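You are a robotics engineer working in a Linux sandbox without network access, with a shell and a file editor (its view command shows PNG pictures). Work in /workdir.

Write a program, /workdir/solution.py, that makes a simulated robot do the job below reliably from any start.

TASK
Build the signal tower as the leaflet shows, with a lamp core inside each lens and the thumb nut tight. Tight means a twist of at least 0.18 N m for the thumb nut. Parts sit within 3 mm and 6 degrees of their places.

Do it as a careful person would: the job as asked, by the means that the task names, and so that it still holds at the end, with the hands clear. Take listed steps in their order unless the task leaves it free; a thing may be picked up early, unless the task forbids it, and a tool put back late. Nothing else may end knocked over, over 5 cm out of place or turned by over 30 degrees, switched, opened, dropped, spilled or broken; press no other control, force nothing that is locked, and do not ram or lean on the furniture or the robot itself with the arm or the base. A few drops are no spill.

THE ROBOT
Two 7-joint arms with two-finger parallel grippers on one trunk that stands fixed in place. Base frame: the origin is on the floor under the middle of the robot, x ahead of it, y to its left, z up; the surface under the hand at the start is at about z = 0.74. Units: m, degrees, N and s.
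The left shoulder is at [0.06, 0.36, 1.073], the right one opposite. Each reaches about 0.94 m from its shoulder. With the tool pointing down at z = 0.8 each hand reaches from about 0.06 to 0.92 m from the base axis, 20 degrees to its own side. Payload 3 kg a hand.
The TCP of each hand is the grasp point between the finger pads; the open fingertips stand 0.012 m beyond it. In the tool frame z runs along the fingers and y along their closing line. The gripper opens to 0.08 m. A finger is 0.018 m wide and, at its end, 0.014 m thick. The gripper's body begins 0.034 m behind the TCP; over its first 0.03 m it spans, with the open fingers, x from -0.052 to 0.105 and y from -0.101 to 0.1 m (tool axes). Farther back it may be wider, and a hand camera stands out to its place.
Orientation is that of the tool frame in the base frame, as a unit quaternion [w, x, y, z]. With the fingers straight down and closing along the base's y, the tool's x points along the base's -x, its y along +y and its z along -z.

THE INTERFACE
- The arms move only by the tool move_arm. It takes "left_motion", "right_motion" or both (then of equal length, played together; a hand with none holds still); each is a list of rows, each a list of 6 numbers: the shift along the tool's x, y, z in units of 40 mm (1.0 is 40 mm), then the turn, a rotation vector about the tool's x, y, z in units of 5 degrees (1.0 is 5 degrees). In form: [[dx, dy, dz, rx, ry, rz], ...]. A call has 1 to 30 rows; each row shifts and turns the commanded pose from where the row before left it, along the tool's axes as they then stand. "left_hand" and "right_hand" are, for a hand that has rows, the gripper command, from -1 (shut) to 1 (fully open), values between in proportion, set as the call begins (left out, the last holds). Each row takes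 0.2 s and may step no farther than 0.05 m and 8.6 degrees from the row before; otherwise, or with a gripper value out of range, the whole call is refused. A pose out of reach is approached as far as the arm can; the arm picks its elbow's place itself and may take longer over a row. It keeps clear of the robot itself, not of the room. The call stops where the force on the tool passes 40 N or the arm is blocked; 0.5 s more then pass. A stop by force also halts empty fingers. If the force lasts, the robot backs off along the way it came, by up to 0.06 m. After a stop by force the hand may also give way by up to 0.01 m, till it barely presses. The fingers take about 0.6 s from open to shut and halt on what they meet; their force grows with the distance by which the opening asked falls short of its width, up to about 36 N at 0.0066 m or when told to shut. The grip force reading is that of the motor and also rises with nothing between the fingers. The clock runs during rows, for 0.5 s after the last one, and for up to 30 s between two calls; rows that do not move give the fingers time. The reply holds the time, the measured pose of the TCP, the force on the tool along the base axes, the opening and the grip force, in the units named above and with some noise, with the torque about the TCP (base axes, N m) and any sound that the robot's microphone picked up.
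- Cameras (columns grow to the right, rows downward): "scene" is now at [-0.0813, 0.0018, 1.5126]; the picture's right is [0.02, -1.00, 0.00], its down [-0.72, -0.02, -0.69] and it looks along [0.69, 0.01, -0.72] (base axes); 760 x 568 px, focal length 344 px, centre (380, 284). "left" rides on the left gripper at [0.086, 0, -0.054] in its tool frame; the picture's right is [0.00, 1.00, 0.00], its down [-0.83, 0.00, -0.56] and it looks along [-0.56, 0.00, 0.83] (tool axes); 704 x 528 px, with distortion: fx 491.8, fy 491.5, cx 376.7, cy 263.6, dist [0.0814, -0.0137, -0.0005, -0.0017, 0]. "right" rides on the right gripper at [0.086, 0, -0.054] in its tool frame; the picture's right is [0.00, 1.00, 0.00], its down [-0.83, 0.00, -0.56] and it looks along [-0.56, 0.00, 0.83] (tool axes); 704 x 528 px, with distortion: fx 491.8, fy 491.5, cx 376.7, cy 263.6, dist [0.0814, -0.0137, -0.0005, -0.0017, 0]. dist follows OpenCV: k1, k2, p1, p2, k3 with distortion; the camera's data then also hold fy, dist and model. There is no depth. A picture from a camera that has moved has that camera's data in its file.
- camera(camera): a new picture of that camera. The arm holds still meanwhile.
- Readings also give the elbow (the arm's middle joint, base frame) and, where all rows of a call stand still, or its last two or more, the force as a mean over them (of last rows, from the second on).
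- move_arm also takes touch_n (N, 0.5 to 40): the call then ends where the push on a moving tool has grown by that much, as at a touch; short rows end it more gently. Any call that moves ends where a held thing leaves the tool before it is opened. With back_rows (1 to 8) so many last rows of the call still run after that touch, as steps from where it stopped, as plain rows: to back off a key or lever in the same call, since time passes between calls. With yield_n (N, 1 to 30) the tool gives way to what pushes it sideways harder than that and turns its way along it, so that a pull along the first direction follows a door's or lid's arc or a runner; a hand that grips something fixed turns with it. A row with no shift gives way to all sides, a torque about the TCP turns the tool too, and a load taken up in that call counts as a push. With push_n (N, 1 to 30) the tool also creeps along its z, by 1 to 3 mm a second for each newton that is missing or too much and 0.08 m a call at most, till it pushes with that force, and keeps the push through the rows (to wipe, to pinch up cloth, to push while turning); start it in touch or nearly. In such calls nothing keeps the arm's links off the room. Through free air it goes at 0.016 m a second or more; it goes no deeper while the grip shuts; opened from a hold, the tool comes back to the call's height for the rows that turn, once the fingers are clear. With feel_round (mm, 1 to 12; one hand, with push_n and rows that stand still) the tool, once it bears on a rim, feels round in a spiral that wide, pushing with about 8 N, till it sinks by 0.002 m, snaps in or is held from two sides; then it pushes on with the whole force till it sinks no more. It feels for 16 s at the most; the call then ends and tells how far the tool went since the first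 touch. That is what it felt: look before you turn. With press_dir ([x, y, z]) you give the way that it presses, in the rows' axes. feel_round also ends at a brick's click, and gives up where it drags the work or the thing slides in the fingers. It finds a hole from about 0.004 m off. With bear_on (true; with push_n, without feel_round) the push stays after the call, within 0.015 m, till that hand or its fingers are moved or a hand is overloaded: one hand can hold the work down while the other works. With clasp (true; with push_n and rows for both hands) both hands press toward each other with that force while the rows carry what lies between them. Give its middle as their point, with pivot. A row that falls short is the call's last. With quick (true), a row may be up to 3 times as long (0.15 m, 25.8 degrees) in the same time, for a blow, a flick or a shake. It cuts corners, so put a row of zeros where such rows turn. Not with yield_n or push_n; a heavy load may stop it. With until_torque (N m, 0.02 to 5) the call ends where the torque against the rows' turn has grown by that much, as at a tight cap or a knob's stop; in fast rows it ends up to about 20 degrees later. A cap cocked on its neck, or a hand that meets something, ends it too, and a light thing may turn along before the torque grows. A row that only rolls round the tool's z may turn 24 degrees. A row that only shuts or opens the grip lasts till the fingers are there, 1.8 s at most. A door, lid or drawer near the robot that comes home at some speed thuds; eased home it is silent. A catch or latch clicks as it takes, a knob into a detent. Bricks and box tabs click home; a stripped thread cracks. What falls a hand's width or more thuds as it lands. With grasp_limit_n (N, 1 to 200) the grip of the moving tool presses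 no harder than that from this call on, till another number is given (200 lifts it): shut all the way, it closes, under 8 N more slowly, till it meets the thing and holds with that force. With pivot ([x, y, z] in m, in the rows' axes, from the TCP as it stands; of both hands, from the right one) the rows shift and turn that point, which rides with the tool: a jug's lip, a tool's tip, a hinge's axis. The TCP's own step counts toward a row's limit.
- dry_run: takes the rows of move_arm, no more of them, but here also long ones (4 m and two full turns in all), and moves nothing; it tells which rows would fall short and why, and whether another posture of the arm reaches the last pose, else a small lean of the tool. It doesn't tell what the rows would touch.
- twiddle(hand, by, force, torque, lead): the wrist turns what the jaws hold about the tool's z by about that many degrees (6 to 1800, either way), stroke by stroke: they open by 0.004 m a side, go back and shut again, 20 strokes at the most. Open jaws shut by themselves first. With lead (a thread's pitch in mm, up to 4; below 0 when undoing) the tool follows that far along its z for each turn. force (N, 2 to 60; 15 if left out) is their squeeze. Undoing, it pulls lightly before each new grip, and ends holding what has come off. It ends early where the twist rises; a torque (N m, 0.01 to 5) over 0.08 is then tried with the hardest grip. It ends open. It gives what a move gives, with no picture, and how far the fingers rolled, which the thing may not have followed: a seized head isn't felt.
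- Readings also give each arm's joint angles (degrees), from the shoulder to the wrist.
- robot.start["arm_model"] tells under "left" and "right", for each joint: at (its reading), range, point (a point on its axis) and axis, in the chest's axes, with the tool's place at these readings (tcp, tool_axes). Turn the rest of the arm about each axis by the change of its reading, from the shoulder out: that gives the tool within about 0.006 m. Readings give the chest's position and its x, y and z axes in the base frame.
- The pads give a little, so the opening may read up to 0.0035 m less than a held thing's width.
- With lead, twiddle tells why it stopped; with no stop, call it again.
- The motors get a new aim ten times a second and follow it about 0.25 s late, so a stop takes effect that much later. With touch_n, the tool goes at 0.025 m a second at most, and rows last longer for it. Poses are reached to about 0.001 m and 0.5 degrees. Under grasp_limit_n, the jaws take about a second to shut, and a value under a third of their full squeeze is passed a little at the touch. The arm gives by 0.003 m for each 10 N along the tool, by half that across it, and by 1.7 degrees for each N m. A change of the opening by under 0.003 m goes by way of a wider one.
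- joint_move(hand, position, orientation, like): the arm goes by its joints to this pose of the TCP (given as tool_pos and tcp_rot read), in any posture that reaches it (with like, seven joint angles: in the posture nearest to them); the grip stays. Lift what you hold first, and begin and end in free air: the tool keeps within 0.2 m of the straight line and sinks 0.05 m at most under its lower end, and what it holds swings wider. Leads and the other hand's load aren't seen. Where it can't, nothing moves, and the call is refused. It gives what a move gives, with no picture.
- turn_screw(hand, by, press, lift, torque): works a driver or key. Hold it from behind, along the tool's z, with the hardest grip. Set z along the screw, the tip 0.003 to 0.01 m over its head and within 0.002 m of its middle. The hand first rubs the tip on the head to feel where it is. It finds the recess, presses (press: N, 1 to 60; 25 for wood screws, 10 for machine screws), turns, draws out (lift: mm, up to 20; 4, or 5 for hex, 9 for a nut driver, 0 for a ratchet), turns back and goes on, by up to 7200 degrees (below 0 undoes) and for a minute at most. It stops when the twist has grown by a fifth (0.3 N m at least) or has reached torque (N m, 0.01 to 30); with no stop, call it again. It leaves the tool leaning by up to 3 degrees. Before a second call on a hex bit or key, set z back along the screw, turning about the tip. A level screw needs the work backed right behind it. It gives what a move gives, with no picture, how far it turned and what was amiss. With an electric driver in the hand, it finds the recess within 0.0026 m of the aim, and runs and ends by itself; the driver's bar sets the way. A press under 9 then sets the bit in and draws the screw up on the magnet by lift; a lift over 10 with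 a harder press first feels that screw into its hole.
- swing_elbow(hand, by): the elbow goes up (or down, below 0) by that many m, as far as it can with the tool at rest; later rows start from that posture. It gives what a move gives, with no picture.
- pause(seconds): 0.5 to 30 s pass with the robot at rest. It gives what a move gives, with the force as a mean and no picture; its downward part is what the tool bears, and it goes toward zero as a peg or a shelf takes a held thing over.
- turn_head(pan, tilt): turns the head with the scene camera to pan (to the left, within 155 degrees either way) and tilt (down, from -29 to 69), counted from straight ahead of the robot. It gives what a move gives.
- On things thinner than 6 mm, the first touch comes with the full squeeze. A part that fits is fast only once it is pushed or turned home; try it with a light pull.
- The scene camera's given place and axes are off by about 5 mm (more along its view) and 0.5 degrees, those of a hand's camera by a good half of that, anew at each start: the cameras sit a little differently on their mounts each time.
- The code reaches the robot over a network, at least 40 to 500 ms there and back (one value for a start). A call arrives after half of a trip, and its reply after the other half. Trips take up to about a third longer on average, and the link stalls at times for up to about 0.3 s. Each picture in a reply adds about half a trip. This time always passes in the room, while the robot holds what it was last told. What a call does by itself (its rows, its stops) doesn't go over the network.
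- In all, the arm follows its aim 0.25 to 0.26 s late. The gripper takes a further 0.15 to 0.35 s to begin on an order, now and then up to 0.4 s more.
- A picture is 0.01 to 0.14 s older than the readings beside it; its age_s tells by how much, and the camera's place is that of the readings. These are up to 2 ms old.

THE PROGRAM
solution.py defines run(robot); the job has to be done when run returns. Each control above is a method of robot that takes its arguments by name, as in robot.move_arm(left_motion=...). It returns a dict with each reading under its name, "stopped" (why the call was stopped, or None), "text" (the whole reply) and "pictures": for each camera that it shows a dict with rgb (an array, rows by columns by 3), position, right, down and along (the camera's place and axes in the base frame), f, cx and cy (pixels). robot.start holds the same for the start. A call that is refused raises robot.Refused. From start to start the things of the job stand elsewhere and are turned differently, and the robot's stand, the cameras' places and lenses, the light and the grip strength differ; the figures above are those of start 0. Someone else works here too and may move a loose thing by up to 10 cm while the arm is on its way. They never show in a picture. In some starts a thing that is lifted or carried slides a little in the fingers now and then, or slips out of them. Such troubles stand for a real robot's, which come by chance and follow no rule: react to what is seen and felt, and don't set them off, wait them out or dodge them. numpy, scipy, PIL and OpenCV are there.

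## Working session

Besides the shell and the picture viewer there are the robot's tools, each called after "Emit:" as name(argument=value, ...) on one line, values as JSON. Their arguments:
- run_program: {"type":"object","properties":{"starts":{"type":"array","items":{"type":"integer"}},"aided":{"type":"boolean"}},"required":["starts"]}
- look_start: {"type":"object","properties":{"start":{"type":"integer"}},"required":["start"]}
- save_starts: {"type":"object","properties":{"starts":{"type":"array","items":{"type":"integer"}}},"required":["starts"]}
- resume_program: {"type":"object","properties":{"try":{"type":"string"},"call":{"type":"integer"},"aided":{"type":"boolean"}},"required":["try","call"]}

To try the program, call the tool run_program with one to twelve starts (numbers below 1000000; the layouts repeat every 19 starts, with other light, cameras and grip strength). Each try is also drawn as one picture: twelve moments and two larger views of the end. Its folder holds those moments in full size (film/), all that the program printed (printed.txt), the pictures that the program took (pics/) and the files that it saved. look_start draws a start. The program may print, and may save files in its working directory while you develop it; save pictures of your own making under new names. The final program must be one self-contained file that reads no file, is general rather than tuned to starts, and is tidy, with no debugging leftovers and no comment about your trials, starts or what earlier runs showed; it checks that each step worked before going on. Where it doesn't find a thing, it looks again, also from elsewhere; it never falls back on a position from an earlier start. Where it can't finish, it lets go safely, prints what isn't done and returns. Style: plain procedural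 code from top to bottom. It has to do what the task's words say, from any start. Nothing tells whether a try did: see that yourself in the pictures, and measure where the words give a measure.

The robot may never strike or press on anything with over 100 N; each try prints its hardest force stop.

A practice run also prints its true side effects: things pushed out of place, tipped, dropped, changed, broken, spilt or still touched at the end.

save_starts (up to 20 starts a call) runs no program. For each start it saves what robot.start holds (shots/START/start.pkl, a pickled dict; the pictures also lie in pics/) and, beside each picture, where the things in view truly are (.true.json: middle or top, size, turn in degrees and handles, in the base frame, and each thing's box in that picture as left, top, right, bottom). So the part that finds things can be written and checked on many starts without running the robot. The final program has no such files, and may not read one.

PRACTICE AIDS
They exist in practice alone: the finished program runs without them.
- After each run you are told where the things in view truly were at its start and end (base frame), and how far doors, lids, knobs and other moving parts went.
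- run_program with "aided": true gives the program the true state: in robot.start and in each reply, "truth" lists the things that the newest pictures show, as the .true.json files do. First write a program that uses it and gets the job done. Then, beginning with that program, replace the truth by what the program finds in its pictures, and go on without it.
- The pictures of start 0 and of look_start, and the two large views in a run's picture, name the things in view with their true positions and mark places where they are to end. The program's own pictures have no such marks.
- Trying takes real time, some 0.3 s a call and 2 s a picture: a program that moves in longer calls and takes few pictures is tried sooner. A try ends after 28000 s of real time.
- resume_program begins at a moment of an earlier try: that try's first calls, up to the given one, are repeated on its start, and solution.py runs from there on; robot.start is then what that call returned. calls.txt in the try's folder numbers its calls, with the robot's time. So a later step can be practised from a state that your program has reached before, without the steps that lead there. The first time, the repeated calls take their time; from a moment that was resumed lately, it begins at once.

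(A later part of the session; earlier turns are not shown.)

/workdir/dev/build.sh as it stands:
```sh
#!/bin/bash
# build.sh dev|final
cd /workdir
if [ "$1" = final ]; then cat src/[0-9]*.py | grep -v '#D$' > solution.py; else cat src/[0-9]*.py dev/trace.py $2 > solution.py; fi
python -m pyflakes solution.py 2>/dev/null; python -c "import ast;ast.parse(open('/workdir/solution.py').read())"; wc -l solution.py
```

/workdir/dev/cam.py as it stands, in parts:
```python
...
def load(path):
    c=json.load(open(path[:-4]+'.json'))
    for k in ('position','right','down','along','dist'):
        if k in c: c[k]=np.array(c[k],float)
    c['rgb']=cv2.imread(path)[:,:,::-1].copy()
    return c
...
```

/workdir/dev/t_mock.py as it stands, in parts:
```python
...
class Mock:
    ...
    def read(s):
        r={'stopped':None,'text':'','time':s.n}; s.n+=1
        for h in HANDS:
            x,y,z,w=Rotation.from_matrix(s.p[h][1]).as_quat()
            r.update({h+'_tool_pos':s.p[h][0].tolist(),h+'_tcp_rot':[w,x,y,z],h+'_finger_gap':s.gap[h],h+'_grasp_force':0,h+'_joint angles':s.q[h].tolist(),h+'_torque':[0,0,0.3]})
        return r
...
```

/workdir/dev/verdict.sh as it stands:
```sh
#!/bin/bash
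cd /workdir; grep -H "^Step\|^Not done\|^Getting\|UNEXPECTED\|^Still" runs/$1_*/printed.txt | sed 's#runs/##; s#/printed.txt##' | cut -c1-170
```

Emit:
run_program(starts=[3001,3002,3003,3004,3007,3008,3010,3012], aided=true)

```text
start 3001: the program ran to its end; ended at 562 s after 303 calls; force stops 0; side effects: none; picture: runs/043_start3001/film.png
truly, at the start (base frame, m): lamp core middle [0.744, 0.466, 0.752], turned -2.0 degrees; green lens middle [0.716, 0.04, 0.755], turned 133.0 degrees; divider disc middle [0.535, -0.065, 0.747], turned -82.0 degrees; lamp core middle [0.681, 0.321, 0.752], turned -170.0 degrees; orange lens middle [0.676, 0.225, 0.755], turned -167.0 degrees; divider disc middle [0.801, 0.329, 0.747], turned 124.0 degrees; lamp core middle [0.503, 0.115, 0.752], turned 153.0 degrees; red lens middle [0.512, 0.053, 0.755], turned -180.0 degrees; buzzer middle [0.654, -0.077, 0.752], turned 134.0 degrees; top cover middle [0.571, 0.245, 0.747], turned 98.0 degrees; thumb nut middle [0.729, -0.173, 0.748], turned 148.0 degrees; leaflet middle [0.849, 0.022, 0.883], turned -89.0 degrees
truly, at the end (base frame, m): green lens middle [0.648, 0.125, 0.79], turned -179.0 degrees; divider disc middle [0.649, 0.125, 0.847], turned -55.0 degrees; orange lens middle [0.649, 0.125, 0.828], turned 141.0 degrees; divider disc middle [0.648, 0.125, 0.809], turned 104.0 degrees; red lens middle [0.648, 0.125, 0.865], turned 30.0 degrees; buzzer middle [0.648, 0.126, 0.89], turned 145.0 degrees; top cover middle [0.648, 0.125, 0.909], turned 67.0 degrees; thumb nut middle [0.648, 0.125, 0.93], turned -132.0 degrees; grey t-shirt middle [0.515, -0.492, 0.75]; black lead middle [0.571, 0.544, 0.743]; white lead middle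 [0.571, 0.652, 0.743]; black plug middle [0.683, 0.517, 0.747], turned -90.0 degrees; black plug middle [0.683, 0.571, 0.747], turned -90.0 degrees; white plug middle [0.682, 0.625, 0.747], turned -90.0 degrees; white plug middle [0.682, 0.679, 0.747], turned -90.0 degrees
[0.2, 0.1, -0.3] T=-0.04 q=[31, 22, -10, 107, 5, 51, -51] {'grasp_limit_n': 20.0, 'left_hand': 0.08}  
   557.1 move l n=2 p=[647.3, 125.7, 979.6] hd=110 ln=0.2 gap=43.2 F=[-0.1, -0.5, 0.4] T=-0.01 q=[31, 20, -10, 106, 4, 55, -51]   
   561.6 move l n=15 p=[448.6, 521.7, 1078.6] hd=180 ln=-0.0 gap=43.2 F=[-0.6, 0.4, -0.9] T=0.03 q=[7, -25, -28, 140, -13, 63, -12]   
Still to be fitted: thumb nut

start 3002: the program ran to its end; ended at 782 s after 385 calls; force stops 0; side effects: none; picture: runs/043_start3002/film.png
truly, at the start (base frame, m): lamp core middle [0.744, -0.081, 0.752], turned -97.0 degrees; green lens middle [0.742, -0.179, 0.755], turned -166.0 degrees; divider disc middle [0.516, -0.022, 0.747], turned 69.0 degrees; lamp core middle [0.683, 0.151, 0.752], turned -84.0 degrees; orange lens middle [0.6, 0.247, 0.755], turned 71.0 degrees; divider disc middle [0.608, 0.356, 0.747], turned 28.0 degrees; lamp core middle [0.7, -0.115, 0.752], turned 169.0 degrees; red lens middle [0.563, 0.131, 0.755], turned -158.0 degrees; buzzer middle [0.567, -0.239, 0.752], turned -88.0 degrees; top cover middle [0.742, 0.351, 0.747], turned -153.0 degrees; thumb nut middle [0.749, 0.004, 0.748], turned 0.0 degrees; leaflet middle [0.869, 0.075, 0.883], turned -90.0 degrees; grey t-shirt middle [0.515, -0.542, 0.75]
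truly, at the end (base frame, m): green lens middle [0.648, 0.075, 0.79], turned -104.0 degrees; divider disc middle [0.648, 0.075, 0.809], turned 99.0 degrees; orange lens middle [0.648, 0.075, 0.828], turned -179.0 degrees; divider disc middle [0.648, 0.075, 0.847], turned -31.0 degrees; red lens middle [0.648, 0.076, 0.865], turned -28.0 degrees; buzzer middle [0.648, 0.076, 0.89], turned -68.0 degrees; top cover middle [0.648, 0.075, 0.909], turned 116.0 degrees; thumb nut middle [0.648, 0.075, 0.93], turned 81.0 degrees; grey t-shirt middle [0.515, -0.542, 0.75]; black lead middle [0.571, 0.494, 0.743]; white lead middle [0.571, 0.602, 0.743]; black plug middle [0.683, 0.521, 0.747], turned -90.0 degrees; black plug middle [0.683, 0.467, 0.747], turned -90.0 degrees; white plug middle [0.682, 0.575, 0.747], turned -90.0 degrees; white plug middle [0.682, 0.629, 0.747], turned -90.0 degrees; red plug middle [0.682, 0.685, 0.747], turned -90.0 degrees
=[-0.4, 0.9, -0.5] T=0.0 q=[12, 26, 15, 102, -8, 53, -39] {'grasp_limit_n': 20.0, 'left_hand': 0.08}  
   777.4 move l n=2 p=[648.2, 76.3, 979.6] hd=110 ln=0.1 gap=43.2 F=[-0.4, -0.6, -0.3] T=-0.01 q=[12, 24, 16, 100, -7, 57, -40]   
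   781.5 move l n=16 p=[448.7, 496.6, 1079.3] hd=-180 ln=-0.2 gap=43.2 F=[0.4, -0.6, -0.8] T=0.0 q=[-13, -24, -6, 142, -3, 62, -17]   
Still to be fitted: thumb nut

start 3003: the program ran to its end; ended at 543 s after 296 calls; force stops 0; side effects: none; picture: runs/043_start3003/film.png
truly, at the start (base frame, m): lamp core middle [0.707, 0.389, 0.752], turned -54.0 degrees; green lens middle [0.832, -0.103, 0.755], turned -32.0 degrees; divider disc middle [0.625, 0.009, 0.747], turned 104.0 degrees; lamp core middle [0.807, 0.384, 0.752], turned -34.0 degrees; orange lens middle [0.616, 0.09, 0.755], turned -23.0 degrees; divider disc middle [0.638, 0.311, 0.747], turned 70.0 degrees; lamp core middle [0.718, 0.048, 0.752], turned -137.0 degrees; red lens middle [0.826, 0.021, 0.755], turned 104.0 degrees; buzzer middle [0.711, -0.05, 0.752], turned 51.0 degrees; top cover middle [0.813, 0.215, 0.747], turned 21.0 degrees; thumb nut middle [0.828, 0.279, 0.748], turned -66.0 degrees; black lead middle [0.671, 0.544, 0.743]; black plug middle [0.783, 0.517, 0.747], turned -90.0 degrees; black plug middle [0.783, 0.571, 0.747], turned -90.0 degrees; white lead middle [0.671, 0.652, 0.743]
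truly, at the end (base frame, m): green lens middle [0.748, 0.125, 0.79], turned -112.0 degrees; divider disc middle [0.748, 0.126, 0.809], turned 124.0 degrees; orange lens middle [0.748, 0.126, 0.828], turned -23.0 degrees; divider disc middle [0.748, 0.126, 0.847], turned 41.0 degrees; red lens middle [0.748, 0.126, 0.865], turned 23.0 degrees; buzzer middle [0.747, 0.126, 0.89], turned 72.0 degrees; top cover middle [0.747, 0.125, 0.909], turned -59.0 degrees; thumb nut middle [0.748, 0.125, 0.93], turned -106.0 degrees; grey t-shirt middle [0.615, -0.492, 0.75]; black lead middle [0.671, 0.544, 0.743]; white lead middle [0.671, 0.652, 0.743]
0.1, -1.2, 1.0] T=-0.05 q=[-22, 60, 65, 77, -54, 76, -16] {'grasp_limit_n': 20.0, 'left_hand': 0.073}  
   538.3 move l n=2 p=[748.9, 123.9, 979.7] hd=120 ln=-0.1 gap=42.9 F=[-0.5, 0.6, 0.6] T=0.0 q=[-22, 58, 66, 75, -52, 78, -18]   
   542.5 move l n=17 p=[448.6, 525.7, 1079.6] hd=180 ln=-0.0 gap=42.9 F=[0.2, -0.2, 0.5] T=0.02 q=[-133, 48, 121, 138, -41, 76, 10]   
Still to be fitted: thumb nut

start 3004: the program ran to its end; ended at 663 s after 321 calls; force stops 0; side effects: none; picture: runs/043_start3004/film.png
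truly, at the start (base frame, m): lamp core middle [0.523, 0.021, 0.752], turned 130.0 degrees; green lens middle [0.735, -0.26, 0.755], turned -19.0 degrees; divider disc middle [0.543, -0.256, 0.747], turned -81.0 degrees; lamp core middle [0.57, -0.19, 0.752], turned -31.0 degrees; orange lens middle [0.601, 0.274, 0.755], turned 5.0 degrees; divider disc middle [0.725, 0.194, 0.747], turned 40.0 degrees; lamp core middle [0.738, 0.028, 0.752], turned 44.0 degrees; red lens middle [0.724, -0.175, 0.755], turned 25.0 degrees; buzzer middle [0.664, 0.09, 0.752], turned 164.0 degrees; top cover middle [0.577, -0.091, 0.747], turned -74.0 degrees; thumb nut middle [0.588, -0.35, 0.748], turned -95.0 degrees
truly, at the end (base frame, m): green lens middle [0.648, -0.025, 0.79], turned -158.0 degrees; divider disc middle [0.648, -0.024, 0.847], turned -41.0 degrees; orange lens middle [0.648, -0.025, 0.828], turned 173.0 degrees; divider disc middle [0.648, -0.025, 0.809], turned 8.0 degrees; red lens middle [0.647, -0.025, 0.865], turned -85.0 degrees; buzzer middle [0.648, -0.025, 0.89], turned 153.0 degrees; top cover middle [0.647, -0.024, 0.909], turned -54.0 degrees; thumb nut middle [0.648, -0.025, 0.93], turned -104.0 degrees; white lead middle [0.571, 0.502, 0.743]; black lead middle [0.571, 0.394, 0.743]; grey t-shirt middle [0.515, -0.642, 0.75]; white plug middle [0.683, 0.475, 0.747], turned -90.0 degrees; black plug middle [0.683, 0.421, 0.747], turned -90.0 degrees; white plug middle [0.683, 0.529, 0.747], turned -90.0 degrees; black plug middle [0.683, 0.367, 0.747], turned -90.0 degrees; red plug middle [0.683, 0.585, 0.747], turned -90.0 degrees
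0.3, 0.0] T=-0.01 q=[-15, 64, 75, 84, -62, 79, -17] {'grasp_limit_n': 20.0, 'left_hand': 0.073}  
   658.3 move l n=2 p=[648.0, -27.8, 979.9] hd=100 ln=-0.2 gap=42.9 F=[-0.7, -0.3, -0.6] T=-0.01 q=[-15, 62, 76, 82, -60, 82, -18]   
   662.7 move l n=18 p=[452.1, 449.1, 1085.4] hd=180 ln=0.3 gap=42.9 F=[-0.4, -0.5, -1.2] T=-0.01 q=[-119, 59, 122, 139, -47, 85, 27]   
Still to be fitted: thumb nut

start 3007: the program ran to its end; ended at 861 s after 365 calls; force stops 0; side effects: none; picture: runs/043_start3007/film.png
truly, at the start (base frame, m): lamp core middle [0.611, -0.039, 0.752], turned -33.0 degrees; green lens middle [0.69, -0.055, 0.755], turned -58.0 degrees; divider disc middle [0.524, -0.178, 0.747], turned 27.0 degrees; lamp core middle [0.729, 0.046, 0.752], turned -65.0 degrees; orange lens middle [0.521, 0.232, 0.755], turned -13.0 degrees; divider disc middle [0.522, 0.065, 0.747], turned 61.0 degrees; lamp core middle [0.709, 0.184, 0.752], turned -116.0 degrees; red lens middle [0.612, -0.262, 0.755], turned -39.0 degrees; buzzer middle [0.638, -0.146, 0.752], turned -88.0 degrees; top cover middle [0.874, 0.285, 0.747], turned -106.0 degrees; thumb nut middle [0.68, 0.117, 0.748], turned 69.0 degrees; leaflet middle [0.869, 0.025, 0.883], turned -90.0 degrees
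truly, at the end (base frame, m): green lens middle [0.648, 0.025, 0.79], turned -38.0 degrees; divider disc middle [0.648, 0.025, 0.847], turned 57.0 degrees; orange lens middle [0.648, 0.025, 0.828], turned 137.0 degrees; divider disc middle [0.648, 0.025, 0.809], turned 39.0 degrees; red lens middle [0.648, 0.026, 0.865], turned 141.0 degrees; buzzer middle [0.648, 0.026, 0.89], turned -68.0 degrees; top cover middle [0.648, 0.026, 0.909], turned -176.0 degrees; thumb nut middle [0.648, 0.025, 0.93], turned 109.0 degrees; black lead middle [0.571, 0.444, 0.743]; grey t-shirt middle [0.515, -0.592, 0.75]; white lead middle [0.571, 0.552, 0.743]; black plug middle [0.683, 0.471, 0.747], turned -90.0 degrees; white plug middle [0.683, 0.525, 0.747], turned -90.0 degrees; black plug middle [0.683, 0.417, 0.747], turned -90.0 degrees; white plug middle [0.682, 0.579, 0.747], turned -90.0 degrees; red plug middle [0.683, 0.635, 0.747], turned -90.0 degrees
-0.4, -0.1, -0.2] T=0.01 q=[23, 35, 13, 88, -9, 59, -42] {'grasp_limit_n': 20.0, 'right_hand': 0.068}  
   855.6 move r n=2 p=[646.8, 24.9, 978.9] hd=-100 ln=-0.0 gap=42.7 F=[-0.7, 0.8, -0.3] T=0.02 q=[23, 33, 13, 87, -8, 62, -42]   
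   860.7 move r n=17 p=[451.8, -449.3, 1076.2] hd=180 ln=0.3 gap=42.7 F=[0.8, -0.4, -0.5] T=-0.02 q=[-4, -26, -8, 144, -4, 62, -10]   
Still to be fitted: thumb nut

start 3008: the program ran to its end; ended at 646 s after 341 calls; force stops 0; side effects: none; picture: runs/043_start3008/film.png
truly, at the start (base frame, m): lamp core middle [0.684, 0.333, 0.752], turned -169.0 degrees; green lens middle [0.669, -0.126, 0.755], turned -142.0 degrees; divider disc middle [0.555, 0.015, 0.747], turned -80.0 degrees; lamp core middle [0.846, 0.385, 0.752], turned 87.0 degrees; orange lens middle [0.687, 0.448, 0.755], turned -112.0 degrees; divider disc middle [0.508, 0.107, 0.747], turned 169.0 degrees; lamp core middle [0.623, 0.042, 0.752], turned 98.0 degrees; red lens middle [0.658, 0.267, 0.755], turned 103.0 degrees; buzzer middle [0.507, -0.068, 0.752], turned 29.0 degrees; top cover middle [0.565, 0.274, 0.747], turned 85.0 degrees; thumb nut middle [0.761, -0.117, 0.748], turned -22.0 degrees
truly, at the end (base frame, m): green lens middle [0.647, 0.125, 0.79], turned -2.0 degrees; divider disc middle [0.648, 0.125, 0.847], turned -71.0 degrees; orange lens middle [0.648, 0.125, 0.828], turned 58.0 degrees; divider disc middle [0.648, 0.125, 0.809], turned 154.0 degrees; red lens middle [0.648, 0.125, 0.865], turned 103.0 degrees; buzzer middle [0.649, 0.125, 0.89], turned 49.0 degrees; top cover middle [0.647, 0.126, 0.909], turned 35.0 degrees; thumb nut middle [0.648, 0.125, 0.93], turned -120.0 degrees; grey t-shirt middle [0.515, -0.492, 0.75]; black lead middle [0.571, 0.544, 0.743]; white lead middle [0.571, 0.652, 0.743]; black plug middle [0.683, 0.517, 0.747], turned -90.0 degrees; black plug middle [0.683, 0.571, 0.747], turned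 -90.0 degrees; white plug middle [0.682, 0.625, 0.747], turned -90.0 degrees; white plug middle [0.682, 0.679, 0.747], turned -90.0 degrees
F=[0.4, -0.9, -0.2] T=0.04 q=[8, 22, 15, 107, -7, 51, -44] {'grasp_limit_n': 20.0, 'left_hand': 0.083}  
   642.0 move l n=2 p=[647.4, 125.5, 979.9] hd=110 ln=-0.3 gap=43.3 F=[-0.1, -0.8, 0.1] T=-0.01 q=[8, 20, 15, 106, -6, 54, -44]   
   645.6 move l n=15 p=[449.2, 523.5, 1082.0] hd=180 ln=0.0 gap=43.3 F=[0.7, -0.1, 0.4] T=0.02 q=[-16, -22, -7, 140, -3, 62, -20]   
Still to be fitted: thumb nut

start 3010: the program ran to its end; ended at 570 s after 327 calls; force stops 0; side effects: none; picture: runs/043_start3010/film.png
truly, at the start (base frame, m): lamp core middle [0.493, 0.081, 0.752], turned 43.0 degrees; green lens middle [0.568, 0.144, 0.755], turned -165.0 degrees; divider disc middle [0.64, -0.098, 0.747], turned -109.0 degrees; lamp core middle [0.672, 0.315, 0.752], turned 142.0 degrees; orange lens middle [0.766, 0.494, 0.755], turned -52.0 degrees; divider disc middle [0.58, 0.362, 0.747], turned -64.0 degrees; lamp core middle [0.719, 0.245, 0.752], turned 160.0 degrees; red lens middle [0.648, 0.045, 0.755], turned 57.0 degrees; buzzer middle [0.557, -0.073, 0.752], turned -145.0 degrees; top cover middle [0.596, 0.257, 0.747], turned 44.0 degrees; thumb nut middle [0.678, -0.025, 0.748], turned -34.0 degrees; black lead middle [0.571, 0.594, 0.743]; black plug middle [0.683, 0.567, 0.747], turned -90.0 degrees; black plug middle [0.683, 0.621, 0.747], turned -90.0 degrees; white plug middle [0.683, 0.675, 0.747], turned -90.0 degrees; white lead middle [0.571, 0.702, 0.743]
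truly, at the end (base frame, m): green lens middle [0.647, 0.175, 0.79], turned 175.0 degrees; divider disc middle [0.648, 0.175, 0.809], turned -106.0 degrees; orange lens middle [0.648, 0.175, 0.828], turned 159.0 degrees; divider disc middle [0.648, 0.175, 0.847], turned -104.0 degrees; red lens middle [0.648, 0.174, 0.865], turned 97.0 degrees; buzzer middle [0.649, 0.174, 0.89], turned -115.0 degrees; top cover middle [0.649, 0.174, 0.909], turned 34.0 degrees; thumb nut middle [0.648, 0.175, 0.93], turned -14.0 degrees; grey t-shirt middle [0.515, -0.442, 0.75]; black lead middle [0.571, 0.594, 0.743]; white lead middle [0.571, 0.702, 0.743]; black plug middle [0.683, 0.567, 0.747], turned -90.0 degrees; black plug middle [0.683, 0.621, 0.747], turned -90.0 degrees
0.3, -0.7, 0.1] T=0.02 q=[-35, 34, 59, 109, -35, 57, -20] {'grasp_limit_n': 20.0, 'left_hand': 0.08}  
   566.0 move l n=2 p=[648.3, 174.7, 978.7] hd=120 ln=0.1 gap=43.2 F=[0.0, -0.1, 0.6] T=0.0 q=[-36, 32, 61, 108, -32, 60, -22]   
   569.5 move l n=14 p=[447.7, 546.5, 1077.5] hd=-180 ln=-0.1 gap=43.2 F=[-0.8, 0.7, -1.1] T=0.02 q=[-70, -27, 40, 139, 20, 64, -42]   
Still to be fitted: thumb nut

start 3012: the program ran to its end; ended at 661 s after 340 calls; force stops 0; side effects: none; picture: runs/043_start3012/film.png
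truly, at the start (base frame, m): lamp core middle [0.54, -0.12, 0.752], turned 76.0 degrees; green lens middle [0.632, -0.146, 0.755], turned 178.0 degrees; divider disc middle [0.733, -0.213, 0.747], turned -154.0 degrees; lamp core middle [0.562, 0.302, 0.752], turned -134.0 degrees; orange lens middle [0.553, 0.19, 0.755], turned 45.0 degrees; divider disc middle [0.689, 0.069, 0.747], turned 100.0 degrees; lamp core middle [0.543, -0.203, 0.752], turned 41.0 degrees; red lens middle [0.541, -0.006, 0.755], turned -94.0 degrees; buzzer middle [0.588, 0.08, 0.752], turned -14.0 degrees; top cover middle [0.669, 0.194, 0.747], turned -34.0 degrees; thumb nut middle [0.73, -0.005, 0.748], turned 121.0 degrees; black lead middle [0.571, 0.394, 0.743]; black plug middle [0.683, 0.367, 0.747], turned -90.0 degrees
truly, at the end (base frame, m): green lens middle [0.648, -0.025, 0.79], turned -132.0 degrees; divider disc middle [0.648, -0.025, 0.809], turned -124.0 degrees; orange lens middle [0.648, -0.025, 0.828], turned 5.0 degrees; divider disc middle [0.648, -0.025, 0.847], turned 161.0 degrees; red lens middle [0.648, -0.025, 0.865], turned 126.0 degrees; buzzer middle [0.648, -0.024, 0.89], turned -25.0 degrees; top cover middle [0.648, -0.026, 0.909], turned -54.0 degrees; thumb nut middle [0.648, -0.025, 0.93], turned 64.0 degrees; black lead middle [0.571, 0.394, 0.743]; white lead middle [0.571, 0.502, 0.743]; grey t-shirt middle [0.515, -0.642, 0.75]; black plug middle [0.683, 0.421, 0.747], turned -90.0 degrees; white plug middle [0.683, 0.475, 0.747], turned -90.0 degrees; black plug middle [0.683, 0.367, 0.747], turned -90.0 degrees; white plug middle [0.683, 0.529, 0.747], turned -90.0 degrees; red plug middle [0.683, 0.585, 0.747], turned -90.0 degrees
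0.0, 0.6, -0.2] T=-0.02 q=[18, 35, 18, 88, -12, 58, -40] {'grasp_limit_n': 20.0, 'left_hand': 0.085}  
   657.4 move l n=2 p=[647.1, -24.3, 980.1] hd=100 ln=-0.1 gap=43.4 F=[0.2, 0.5, -0.1] T=-0.02 q=[18, 33, 19, 87, -12, 62, -40]   
   661.4 move l n=17 p=[450.6, 447.9, 1083.1] hd=-180 ln=0.3 gap=43.4 F=[-0.3, 0.6, 0.5] T=-0.02 q=[-11, -26, -2, 143, -1, 63, -12]   
Still to be fitted: thumb nut
```

```bash
cd /workdir && cp /tmp/sol_028_final.py solution.py; dev/verdict.sh 043 | head -40; grep -m1 -A14 UNEXPECTED runs/043_start3001/printed.txt
```

```text
043_start3001:Step 2, green lens: the green lens is no longer where it was
043_start3001:UNEXPECTED Traceback (most recent call last):
043_start3001:Step 11, thumb nut: 'time'
043_start3001:UNEXPECTED Traceback (most recent call last):
043_start3001:Step 11, thumb nut: 'time'
043_start3001:UNEXPECTED Traceback (most recent call last):
043_start3001:Step 11, thumb nut: 'time'
043_start3001:UNEXPECTED Traceback (most recent call last):
043_start3001:Step 11, thumb nut: 'time'
043_start3001:UNEXPECTED Traceback (most recent call last):
043_start3001:Step 11, thumb nut: 'time'
043_start3001:UNEXPECTED Traceback (most recent call last):
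043_start3001:Step 11, thumb nut: 'time'
043_start3001:UNEXPECTED Traceback (most recent call last):
043_start3001:Step 11, thumb nut: 'time'
043_start3001:UNEXPECTED Traceback (most recent call last):
043_start3001:Step 11, thumb nut: 'time'
043_start3001:Not done: the thumb nut could not be put in place
043_start3001:Still to be fitted: thumb nut
043_start3002:Step 10, top cover: the top cover slipped out of the fingers
043_start3002:Step 10, top cover: the top cover slipped out of the fingers
043_start3002:Step 10, top cover: the top cover slipped out of the fingers
043_start3002:UNEXPECTED Traceback (most recent call last):
043_start3002:Step 11, thumb nut: 'time'
043_start3002:UNEXPECTED Traceback (most recent call last):
043_start3002:Step 11, thumb nut: 'time'
043_start3002:UNEXPECTED Traceback (most recent call last):
043_start3002:Step 11, thumb nut: 'time'
043_start3002:UNEXPECTED Traceback (most recent call last):
043_start3002:Step 11, thumb nut: 'time'
043_start3002:UNEXPECTED Traceback (most recent call last):
043_start3002:Step 11, thumb nut: 'time'
043_start3002:UNEXPECTED Traceback (most recent call last):
043_start3002:Step 11, thumb nut: 'time'
043_start3002:UNEXPECTED Traceback (most recent call last):
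043_start3002:Step 11, thumb nut: 'time'
043_start3002:UNEXPECTED Traceback (most recent call last):
043_start3002:Step 11, thumb nut: 'time'
043_start3002:Not done: the thumb nut could not be put in place
043_start3002:Still to be fitted: thumb nut
UNEXPECTED Traceback (most recent call last):
  File "solution.py", line 1701, in add_part
    if try_again(job, name, seat, attempt - 1) if attempt else place_part(job, name, seat, fetch(job, name)):
                                                               ~~~~~~~~~~^^^^^^^^^^^^^^^^^^^^^^^^^^^^^^^^^^^
  File "solution.py", line 1675, in place_part
    tighten_nut(job, hand, seat)
    ~~~~~~~~~~~^^^^^^^^^^^^^^^^^
  File "solution.py", line 1827, in tighten_nut
    nut_now(job, hand, "begin", True)
    ~~~~~~~^^^^^^^^^^^^^^^^^^^^^^^^^^
  File "solution.py", line 1814, in nut_now
    print("@@ %-8s t=%.0f a=%.0f z=%.0f grip=%.0f T=%.2f" % (label, r["time"], Q.total, nut[0]["centre"][2] * 1000, r[hand + "_grasp_force"], job["now"][hand + "_torque"][2]),
                                                                    ~^^^^^^^^
KeyError: 'time'
```

```bash
cd /workdir && sed -i 's/r\["time"\]/job["now"]["time"]/; s/r\[hand + "_grasp_force"\]/job["now"][hand + "_grasp_force"]/' dev/x_nut3.py && python - <<'EOF'
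import numpy as np
src=open('/workdir/dev/x_nut3.py').read()
class R:
    def camera(self,camera): return {"truth":[{'name': 'thumb nut', 'centre': [0.648, 0.075, 0.924], 'size': [0.026, 0.026, 0.016], 'yaw': 80.0, 'tilt': 0, 'foot_top_z': [0.916, 0.932]},{'name':'black lead','centre':[0.5,0.5,0.7]}]}
g={"np":np,"wring_nut":lambda j,h:0.3,"tighten_nut":lambda j,h,s:None,"set_grip":lambda *a:0,"roll_tool":lambda *a:0.1,"opening_for":lambda n:0.04,"face_nut":lambda *a:0}
exec(src,g)
import io,contextlib
f=io.StringIO()
with contextlib.redirect_stdout(f):
    g["tighten_nut"]({"robot":R(),"now":{"time":1,"left_grasp_force":2,"left_torque":[0,0,0.1]}},"left",0.1)
print(f.getvalue()[:400])
EOF
python - <<'EOF'
import json,glob
f=sorted(glob.glob('/workdir/shots/*/pics/*scene*.true.json'))[0]
d=json.load(open(f))
d=d if isinstance(d,list) else d.get('things',d)
for t in d: print({k:v for k,v in t.items() if k!='box'})
EOF
```

```text
@@ begin    t=1 a=0 z=924 grip=2 T=0.10 yaws [80] z 16/24/32
@@ done     t=1 a=0 z=924 grip=2 T=0.10 yaws [80] z 16/24/32
@@ s5       t=1 a=0 z=924 grip=2 T=0.10 yaws [80] 
@@ s1       t=1 a=0 z=924 grip=2 T=0.10 yaws [80] z 16/24/32
@@ s5       t=1 a=0 z=924 grip=2 T=0.10 yaws [80] 
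@@ s5       t=1 a=0 z=924 grip=2 T=0.10 yaws [80] 
@@ s1       t=1 a=0 z=924 grip=2 T=0.10 yaws [80] z 16/24/32
@@ 
{'name': 'lamp core', 'centre': [0.744, -0.081, 0.752], 'size': [0.022, 0.022, 0.023], 'yaw': -97.0, 'tilt': 0, 'foot_top_z': [0.74, 0.763]}
{'name': 'green lens', 'centre': [0.742, -0.179, 0.755], 'size': [0.05, 0.05, 0.03], 'yaw': -166.0, 'tilt': 0, 'foot_top_z': [0.74, 0.77]}
{'name': 'divider disc', 'centre': [0.516, -0.022, 0.747], 'size': [0.051, 0.051, 0.014], 'yaw': 69.0, 'tilt': 0, 'foot_top_z': [0.74, 0.754]}
{'name': 'lamp core', 'centre': [0.683, 0.151, 0.752], 'size': [0.022, 0.022, 0.023], 'yaw': -84.0, 'tilt': 0, 'foot_top_z': [0.74, 0.763]}
{'name': 'orange lens', 'centre': [0.6, 0.247, 0.755], 'size': [0.05, 0.05, 0.03], 'yaw': 71.0, 'tilt': 0, 'foot_top_z': [0.74, 0.77]}
{'name': 'divider disc', 'centre': [0.608, 0.356, 0.747], 'size': [0.051, 0.051, 0.014], 'yaw': 28.0, 'tilt': 0, 'foot_top_z': [0.74, 0.754]}
{'name': 'lamp core', 'centre': [0.7, -0.115, 0.752], 'size': [0.022, 0.022, 0.023], 'yaw': 169.0, 'tilt': 0, 'foot_top_z': [0.74, 0.763]}
{'name': 'red lens', 'centre': [0.563, 0.131, 0.755], 'size': [0.05, 0.05, 0.03], 'yaw': -158.0, 'tilt': 0, 'foot_top_z': [0.74, 0.77]}
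{'name': 'buzzer', 'centre': [0.567, -0.239, 0.752], 'size': [0.05, 0.05, 0.025], 'yaw': -88.0, 'tilt': 0, 'foot_top_z': [0.74, 0.765]}
{'name': 'top cover', 'centre': [0.742, 0.351, 0.747], 'size': [0.05, 0.05, 0.014], 'yaw': -153.0, 'tilt': 0, 'foot_top_z': [0.74, 0.754]}
{'name': 'thumb nut', 'centre': [0.749, 0.004, 0.748], 'size': [0.026, 0.026, 0.016], 'yaw': 0.0, 'tilt': 0, 'foot_top_z': [0.74, 0.756]}
{'name': 'black plug', 'centre': [0.683, 0.467, 0.747], 'size': [0.015, 0.015, 0.05], 'yaw': -90.0, 'tilt': 90, 'foot_top_z': [0.74, 0.755]}
{'name': 'black lead', 'centre': [0.571, 0.494, 0.743], 'corners': [[0.506, 0.519, 0.742], [0.502, 0.473, 0.742], [0.66, 0.467, 0.747], [0.66, 0.521, 0.747]], 'top_z': 0.747}
{'name': 'black plug', 'centre': [0.683, 0.521, 0.747], 'size': [0.015, 0.015, 0.05], 'yaw': -90.0, 'tilt': 90, 'foot_top_z': [0.74, 0.755]}
{'name': 'leaflet', 'centre': [0.869, 0.075, 0.883], 'size': [0.42, 0.145, 0.287], 'yaw': -90.0, 'tilt': 0, 'foot_top_z': [0.74, 1.027]}
```

```bash
cd /workdir && dev/build.sh dev dev/x_nut3.py
```

```text
1843 solution.py
```

Emit:
run_program(starts=[3001,3002,3003,3004,3007,3008,3010], aided=true)

```text
start 3001: the program ran to its end; ended at 1201 s after 488 calls; force stops 0; side effects: none; picture: runs/044_start3001/film.png
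truly, at the start (base frame, m): lamp core middle [0.744, 0.466, 0.752], turned -2.0 degrees; green lens middle [0.716, 0.04, 0.755], turned 133.0 degrees; divider disc middle [0.535, -0.065, 0.747], turned -82.0 degrees; lamp core middle [0.681, 0.321, 0.752], turned -170.0 degrees; orange lens middle [0.676, 0.225, 0.755], turned -167.0 degrees; divider disc middle [0.801, 0.329, 0.747], turned 124.0 degrees; lamp core middle [0.503, 0.115, 0.752], turned 153.0 degrees; red lens middle [0.512, 0.053, 0.755], turned -180.0 degrees; buzzer middle [0.654, -0.077, 0.752], turned 134.0 degrees; top cover middle [0.571, 0.245, 0.747], turned 98.0 degrees; thumb nut middle [0.729, -0.173, 0.748], turned 148.0 degrees; leaflet middle [0.849, 0.022, 0.883], turned -89.0 degrees
truly, at the end (base frame, m): green lens middle [0.648, 0.126, 0.79], turned -118.0 degrees; divider disc middle [0.648, 0.125, 0.846], turned -77.0 degrees; orange lens middle [0.649, 0.125, 0.828], turned 132.0 degrees; divider disc middle [0.648, 0.126, 0.809], turned 104.0 degrees; red lens middle [0.648, 0.125, 0.865], turned -5.0 degrees; buzzer middle [0.648, 0.125, 0.89], turned 100.0 degrees; top cover middle [0.648, 0.125, 0.909], turned 22.0 degrees; thumb nut middle [0.648, 0.125, 0.924], turned 36.0 degrees; grey t-shirt middle [0.515, -0.492, 0.75]; black lead middle [0.571, 0.544, 0.743]; white lead middle [0.571, 0.652, 0.743]; black plug middle [0.683, 0.517, 0.747], turned -90.0 degrees; black plug middle [0.683, 0.571, 0.747], turned -90.0 degrees; white plug middle [0.682, 0.625, 0.747], turned -90.0 degrees; white plug middle [0.682, 0.679, 0.747], turned -90.0 degrees
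, 0.3] T=-0.01 q=[36, 47, 6, 64, -4, 69, 30] {'grasp_limit_n': 20.0, 'right_hand': 0.08}  
  1195.4 move r n=2 p=[647.3, 125.7, 980.8] hd=-168 ln=0.2 gap=43.2 F=[1.1, -0.1, 0.7] T=0.03 q=[36, 46, 6, 63, -4, 71, 30]   
  1200.7 move r n=23 p=[451.6, -396.1, 1081.3] hd=-180 ln=-0.2 gap=43.2 F=[0.7, -0.8, 0.3] T=0.02 q=[5, -28, -9, 145, -5, 63, -1]   
The signal tower is built and its nut is tight.

start 3002: the program ran to its end; ended at 1495 s after 645 calls; force stops 0; side effects: none; picture: runs/044_start3002/film.png
truly, at the start (base frame, m): lamp core middle [0.744, -0.081, 0.752], turned -97.0 degrees; green lens middle [0.742, -0.179, 0.755], turned -166.0 degrees; divider disc middle [0.516, -0.022, 0.747], turned 69.0 degrees; lamp core middle [0.683, 0.151, 0.752], turned -84.0 degrees; orange lens middle [0.6, 0.247, 0.755], turned 71.0 degrees; divider disc middle [0.608, 0.356, 0.747], turned 28.0 degrees; lamp core middle [0.7, -0.115, 0.752], turned 169.0 degrees; red lens middle [0.563, 0.131, 0.755], turned -158.0 degrees; buzzer middle [0.567, -0.239, 0.752], turned -88.0 degrees; top cover middle [0.742, 0.351, 0.747], turned -153.0 degrees; thumb nut middle [0.749, 0.004, 0.748], turned 0.0 degrees; leaflet middle [0.869, 0.075, 0.883], turned -90.0 degrees; grey t-shirt middle [0.515, -0.542, 0.75]
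truly, at the end (base frame, m): green lens middle [0.648, 0.076, 0.79], turned -106.0 degrees; divider disc middle [0.648, 0.075, 0.809], turned 99.0 degrees; orange lens middle [0.648, 0.075, 0.828], turned -179.0 degrees; divider disc middle [0.648, 0.076, 0.847], turned -44.0 degrees; red lens middle [0.648, 0.076, 0.865], turned -50.0 degrees; buzzer middle [0.648, 0.076, 0.89], turned -116.0 degrees; top cover middle [0.648, 0.074, 0.909], turned -175.0 degrees; thumb nut middle [0.648, 0.075, 0.924], turned -63.0 degrees; grey t-shirt middle [0.515, -0.542, 0.75]; black lead middle [0.571, 0.494, 0.743]; white lead middle [0.571, 0.602, 0.743]; black plug middle [0.683, 0.521, 0.747], turned -90.0 degrees; black plug middle [0.683, 0.467, 0.747], turned -90.0 degrees; white plug middle [0.682, 0.575, 0.747], turned -90.0 degrees; white plug middle [0.682, 0.629, 0.747], turned -90.0 degrees
0.7, 0.4] T=-0.01 q=[32, 39, 7, 77, -5, 64, 28] {'grasp_limit_n': 20.0, 'right_hand': 0.075}  
  1490.3 move r n=2 p=[648.5, 76.0, 979.0] hd=-169 ln=0.1 gap=43.0 F=[0.6, 0.0, 1.2] T=0.0 q=[32, 39, 7, 76, -5, 66, 28]   
  1494.5 move r n=17 p=[450.1, -423.0, 1080.1] hd=180 ln=-0.2 gap=43.0 F=[-0.3, 1.2, -0.1] T=0.0 q=[1, -28, -9, 145, -5, 62, -5]   
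The signal tower is built and its nut is tight.

start 3003: the program ran to its end; ended at 1211 s after 491 calls; force stops 0; side effects: none; picture: runs/044_start3003/film.png
truly, at the start (base frame, m): lamp core middle [0.707, 0.389, 0.752], turned -54.0 degrees; green lens middle [0.832, -0.103, 0.755], turned -32.0 degrees; divider disc middle [0.625, 0.009, 0.747], turned 104.0 degrees; lamp core middle [0.807, 0.384, 0.752], turned -34.0 degrees; orange lens middle [0.616, 0.09, 0.755], turned -23.0 degrees; divider disc middle [0.638, 0.311, 0.747], turned 70.0 degrees; lamp core middle [0.718, 0.048, 0.752], turned -137.0 degrees; red lens middle [0.826, 0.021, 0.755], turned 104.0 degrees; buzzer middle [0.711, -0.05, 0.752], turned 51.0 degrees; top cover middle [0.813, 0.215, 0.747], turned 21.0 degrees; thumb nut middle [0.828, 0.279, 0.748], turned -66.0 degrees; black lead middle [0.671, 0.544, 0.743]; black plug middle [0.783, 0.517, 0.747], turned -90.0 degrees; black plug middle [0.783, 0.571, 0.747], turned -90.0 degrees; white lead middle [0.671, 0.652, 0.743]
truly, at the end (base frame, m): green lens middle [0.748, 0.126, 0.79], turned -113.0 degrees; divider disc middle [0.748, 0.126, 0.809], turned 124.0 degrees; orange lens middle [0.748, 0.125, 0.828], turned -23.0 degrees; divider disc middle [0.748, 0.125, 0.847], turned 25.0 degrees; red lens middle [0.748, 0.125, 0.865], turned -3.0 degrees; buzzer middle [0.749, 0.125, 0.89], turned 31.0 degrees; top cover middle [0.748, 0.125, 0.909], turned 62.0 degrees; thumb nut middle [0.748, 0.125, 0.924], turned 75.0 degrees; grey t-shirt middle [0.615, -0.492, 0.75]; black lead middle [0.671, 0.544, 0.743]; white lead middle [0.671, 0.652, 0.743]
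 -0.3] T=0.0 q=[1, 41, 25, 79, -18, 64, -118] {'grasp_limit_n': 20.0, 'left_hand': 0.068}  
  1205.7 move l n=2 p=[748.1, 123.9, 978.4] hd=33 ln=0.1 gap=42.7 F=[0.9, 0.1, 0.0] T=0.0 q=[1, 40, 25, 78, -18, 66, -119]   
  1210.8 move l n=21 p=[447.0, 523.6, 1078.1] hd=180 ln=-0.1 gap=42.7 F=[0.2, 0.2, -0.5] T=0.02 q=[-22, -22, -1, 141, 0, 61, -23]   
The signal tower is built and its nut is tight.

start 3004: the program ran to its end; ended at 1337 s after 581 calls; force stops 0; side effects: none; picture: runs/044_start3004/film.png
truly, at the start (base frame, m): lamp core middle [0.523, 0.021, 0.752], turned 130.0 degrees; green lens middle [0.735, -0.26, 0.755], turned -19.0 degrees; divider disc middle [0.543, -0.256, 0.747], turned -81.0 degrees; lamp core middle [0.57, -0.19, 0.752], turned -31.0 degrees; orange lens middle [0.601, 0.274, 0.755], turned 5.0 degrees; divider disc middle [0.725, 0.194, 0.747], turned 40.0 degrees; lamp core middle [0.738, 0.028, 0.752], turned 44.0 degrees; red lens middle [0.724, -0.175, 0.755], turned 25.0 degrees; buzzer middle [0.664, 0.09, 0.752], turned 164.0 degrees; top cover middle [0.577, -0.091, 0.747], turned -74.0 degrees; thumb nut middle [0.588, -0.35, 0.748], turned -95.0 degrees
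truly, at the end (base frame, m): green lens middle [0.649, -0.025, 0.79], turned -159.0 degrees; divider disc middle [0.648, -0.025, 0.846], turned -65.0 degrees; orange lens middle [0.648, -0.025, 0.828], turned 163.0 degrees; divider disc middle [0.648, -0.026, 0.809], turned 5.0 degrees; red lens middle [0.648, -0.025, 0.865], turned -120.0 degrees; buzzer middle [0.647, -0.025, 0.89], turned 108.0 degrees; top cover middle [0.648, -0.024, 0.909], turned -100.0 degrees; thumb nut middle [0.648, -0.025, 0.924], turned 70.0 degrees; black lead middle [0.571, 0.394, 0.743]; white lead middle [0.571, 0.502, 0.743]; grey t-shirt middle [0.515, -0.642, 0.75]; black plug middle [0.683, 0.421, 0.747], turned -90.0 degrees; white plug middle [0.683, 0.475, 0.747], turned -90.0 degrees; black plug middle [0.683, 0.367, 0.747], turned -90.0 degrees; white plug middle [0.683, 0.529, 0.747], turned -90.0 degrees; red plug middle [0.683, 0.585, 0.747], turned -90.0 degrees
.0] T=0.06 q=[24, 29, 6, 95, -4, 56, 29] {'grasp_limit_n': 20.0, 'right_hand': 0.085}  
  1333.0 move r n=2 p=[648.6, -24.3, 980.9] hd=-177 ln=-0.1 gap=43.4 F=[0.2, 0.9, -0.5] T=-0.03 q=[24, 27, 7, 94, -3, 59, 29]   
  1337.1 move r n=17 p=[448.0, -471.3, 1081.2] hd=180 ln=0.2 gap=43.4 F=[-0.3, 0.9, 0.8] T=0.01 q=[-4, -26, -11, 143, -6, 63, -11]   
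The signal tower is built and its nut is tight.

start 3007: the program ran to its end; ended at 1758 s after 728 calls; force stops 0; side effects: none; picture: runs/044_start3007/film.png
truly, at the start (base frame, m): lamp core middle [0.611, -0.039, 0.752], turned -33.0 degrees; green lens middle [0.69, -0.055, 0.755], turned -58.0 degrees; divider disc middle [0.524, -0.178, 0.747], turned 27.0 degrees; lamp core middle [0.729, 0.046, 0.752], turned -65.0 degrees; orange lens middle [0.521, 0.232, 0.755], turned -13.0 degrees; divider disc middle [0.522, 0.065, 0.747], turned 61.0 degrees; lamp core middle [0.709, 0.184, 0.752], turned -116.0 degrees; red lens middle [0.612, -0.262, 0.755], turned -39.0 degrees; buzzer middle [0.638, -0.146, 0.752], turned -88.0 degrees; top cover middle [0.874, 0.285, 0.747], turned -106.0 degrees; thumb nut middle [0.68, 0.117, 0.748], turned 69.0 degrees; leaflet middle [0.869, 0.025, 0.883], turned -90.0 degrees
truly, at the end (base frame, m): green lens middle [0.648, 0.025, 0.79], turned -38.0 degrees; divider disc middle [0.649, 0.025, 0.846], turned 13.0 degrees; orange lens middle [0.648, 0.025, 0.828], turned 125.0 degrees; divider disc middle [0.648, 0.025, 0.809], turned 39.0 degrees; red lens middle [0.649, 0.025, 0.865], turned 106.0 degrees; buzzer middle [0.649, 0.026, 0.89], turned -115.0 degrees; top cover middle [0.649, 0.025, 0.909], turned 88.0 degrees; thumb nut middle [0.648, 0.025, 0.924], turned -69.0 degrees; black lead middle [0.571, 0.444, 0.743]; grey t-shirt middle [0.515, -0.592, 0.75]; white lead middle [0.571, 0.552, 0.743]; black plug middle [0.683, 0.471, 0.747], turned -90.0 degrees; black plug middle [0.683, 0.417, 0.747], turned -90.0 degrees; white plug middle [0.683, 0.525, 0.747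], turned -90.0 degrees; white plug middle [0.682, 0.579, 0.747], turned -90.0 degrees; red plug middle [0.683, 0.635, 0.747], turned -90.0 degrees
 0.3] T=-0.01 q=[3, 32, 32, 95, -20, 58, -118] {'grasp_limit_n': 20.0, 'left_hand': 0.093}  
  1751.5 move l n=2 p=[646.9, 26.9, 980.7] hd=21 ln=0.2 gap=43.7 F=[-0.7, -0.1, 0.1] T=0.03 q=[2, 31, 32, 94, -19, 60, -119]   
  1757.5 move l n=25 p=[449.9, 467.7, 1077.1] hd=180 ln=0.1 gap=43.7 F=[1.1, 0.0, 0.5] T=0.02 q=[-20, -25, 5, 144, 2, 62, -18]   
The signal tower is built and its nut is tight.

start 3008: the program ran to its end; ended at 1325 s after 569 calls; force stops 0; side effects: none; picture: runs/044_start3008/film.png
truly, at the start (base frame, m): lamp core middle [0.684, 0.333, 0.752], turned -169.0 degrees; green lens middle [0.669, -0.126, 0.755], turned -142.0 degrees; divider disc middle [0.555, 0.015, 0.747], turned -80.0 degrees; lamp core middle [0.846, 0.385, 0.752], turned 87.0 degrees; orange lens middle [0.687, 0.448, 0.755], turned -112.0 degrees; divider disc middle [0.508, 0.107, 0.747], turned 169.0 degrees; lamp core middle [0.623, 0.042, 0.752], turned 98.0 degrees; red lens middle [0.658, 0.267, 0.755], turned 103.0 degrees; buzzer middle [0.507, -0.068, 0.752], turned 29.0 degrees; top cover middle [0.565, 0.274, 0.747], turned 85.0 degrees; thumb nut middle [0.761, -0.117, 0.748], turned -22.0 degrees
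truly, at the end (base frame, m): green lens middle [0.648, 0.125, 0.79], turned -2.0 degrees; divider disc middle [0.648, 0.125, 0.809], turned -70.0 degrees; orange lens middle [0.648, 0.126, 0.828], turned 58.0 degrees; divider disc middle [0.648, 0.126, 0.847], turned 140.0 degrees; red lens middle [0.648, 0.126, 0.865], turned 79.0 degrees; buzzer middle [0.647, 0.126, 0.89], turned 13.0 degrees; top cover middle [0.648, 0.125, 0.909], turned 0.0 degrees; thumb nut middle [0.648, 0.125, 0.924], turned -169.0 degrees; grey t-shirt middle [0.515, -0.492, 0.75]; black lead middle [0.571, 0.544, 0.743]; white lead middle [0.571, 0.652, 0.743]; black plug middle [0.683, 0.517, 0.747], turned -90.0 degrees; black plug middle [0.683, 0.571, 0.747], turned -90.0 degrees; white plug middle [0.682, 0.625, 0.747], turned -90.0 degrees; white plug middle [0.682, 0.679, 0.747], turned -90.0 degrees
 -0.4] T=0.02 q=[36, 46, 6, 65, -5, 69, 29] {'grasp_limit_n': 20.0, 'right_hand': 0.083}  
  1320.5 move r n=2 p=[647.5, 125.1, 979.5] hd=-168 ln=-0.1 gap=43.3 F=[0.0, -0.3, 0.2] T=0.04 q=[36, 46, 6, 63, -4, 71, 29]   
  1325.3 move r n=20 p=[447.9, -396.1, 1075.6] hd=-180 ln=0.1 gap=43.3 F=[0.0, -0.5, 0.1] T=0.02 q=[4, -28, -9, 146, -5, 62, -1]   
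The signal tower is built and its nut is tight.

start 3010: the program ran to its end; ended at 1218 s after 530 calls; force stops 0; side effects: none; picture: runs/044_start3010/film.png
truly, at the start (base frame, m): lamp core middle [0.493, 0.081, 0.752], turned 43.0 degrees; green lens middle [0.568, 0.144, 0.755], turned -165.0 degrees; divider disc middle [0.64, -0.098, 0.747], turned -109.0 degrees; lamp core middle [0.672, 0.315, 0.752], turned 142.0 degrees; orange lens middle [0.766, 0.494, 0.755], turned -52.0 degrees; divider disc middle [0.58, 0.362, 0.747], turned -64.0 degrees; lamp core middle [0.719, 0.245, 0.752], turned 160.0 degrees; red lens middle [0.648, 0.045, 0.755], turned 57.0 degrees; buzzer middle [0.557, -0.073, 0.752], turned -145.0 degrees; top cover middle [0.596, 0.257, 0.747], turned 44.0 degrees; thumb nut middle [0.678, -0.025, 0.748], turned -34.0 degrees; black lead middle [0.571, 0.594, 0.743]; black plug middle [0.683, 0.567, 0.747], turned -90.0 degrees; black plug middle [0.683, 0.621, 0.747], turned -90.0 degrees; white plug middle [0.683, 0.675, 0.747], turned -90.0 degrees; white lead middle [0.571, 0.702, 0.743]
truly, at the end (base frame, m): green lens middle [0.648, 0.175, 0.79], turned -45.0 degrees; divider disc middle [0.648, 0.175, 0.809], turned -106.0 degrees; orange lens middle [0.648, 0.175, 0.828], turned 157.0 degrees; divider disc middle [0.648, 0.175, 0.847], turned -120.0 degrees; red lens middle [0.649, 0.175, 0.865], turned 69.0 degrees; buzzer middle [0.648, 0.175, 0.89], turned -77.0 degrees; top cover middle [0.648, 0.176, 0.909], turned -6.0 degrees; thumb nut middle [0.648, 0.175, 0.924], turned 145.0 degrees; grey t-shirt middle [0.515, -0.442, 0.75]; black lead middle [0.571, 0.594, 0.743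]; white lead middle [0.571, 0.702, 0.743]; black plug middle [0.683, 0.567, 0.747], turned -90.0 degrees; black plug middle [0.683, 0.621, 0.747], turned -90.0 degrees; white plug middle [0.683, 0.675, 0.747], turned -90.0 degrees; white plug middle [0.683, 0.729, 0.747], turned -90.0 degrees
=0.0 q=[-8, 20, 27, 111, -11, 51, -120] {'grasp_limit_n': 20.0, 'left_hand': 0.068}  
  1213.2 move l n=2 p=[648.2, 175.5, 979.7] hd=36 ln=-0.1 gap=42.7 F=[-0.5, 0.6, -1.1] T=-0.01 q=[-8, 19, 28, 110, -10, 53, -120]   
  1218.0 move l n=21 p=[450.7, 546.6, 1079.7] hd=180 ln=0.1 gap=42.7 F=[-0.3, 0.4, 1.2] T=-0.04 q=[-28, -20, 2, 139, 1, 62, -26]   
The signal tower is built and its nut is tight.
```

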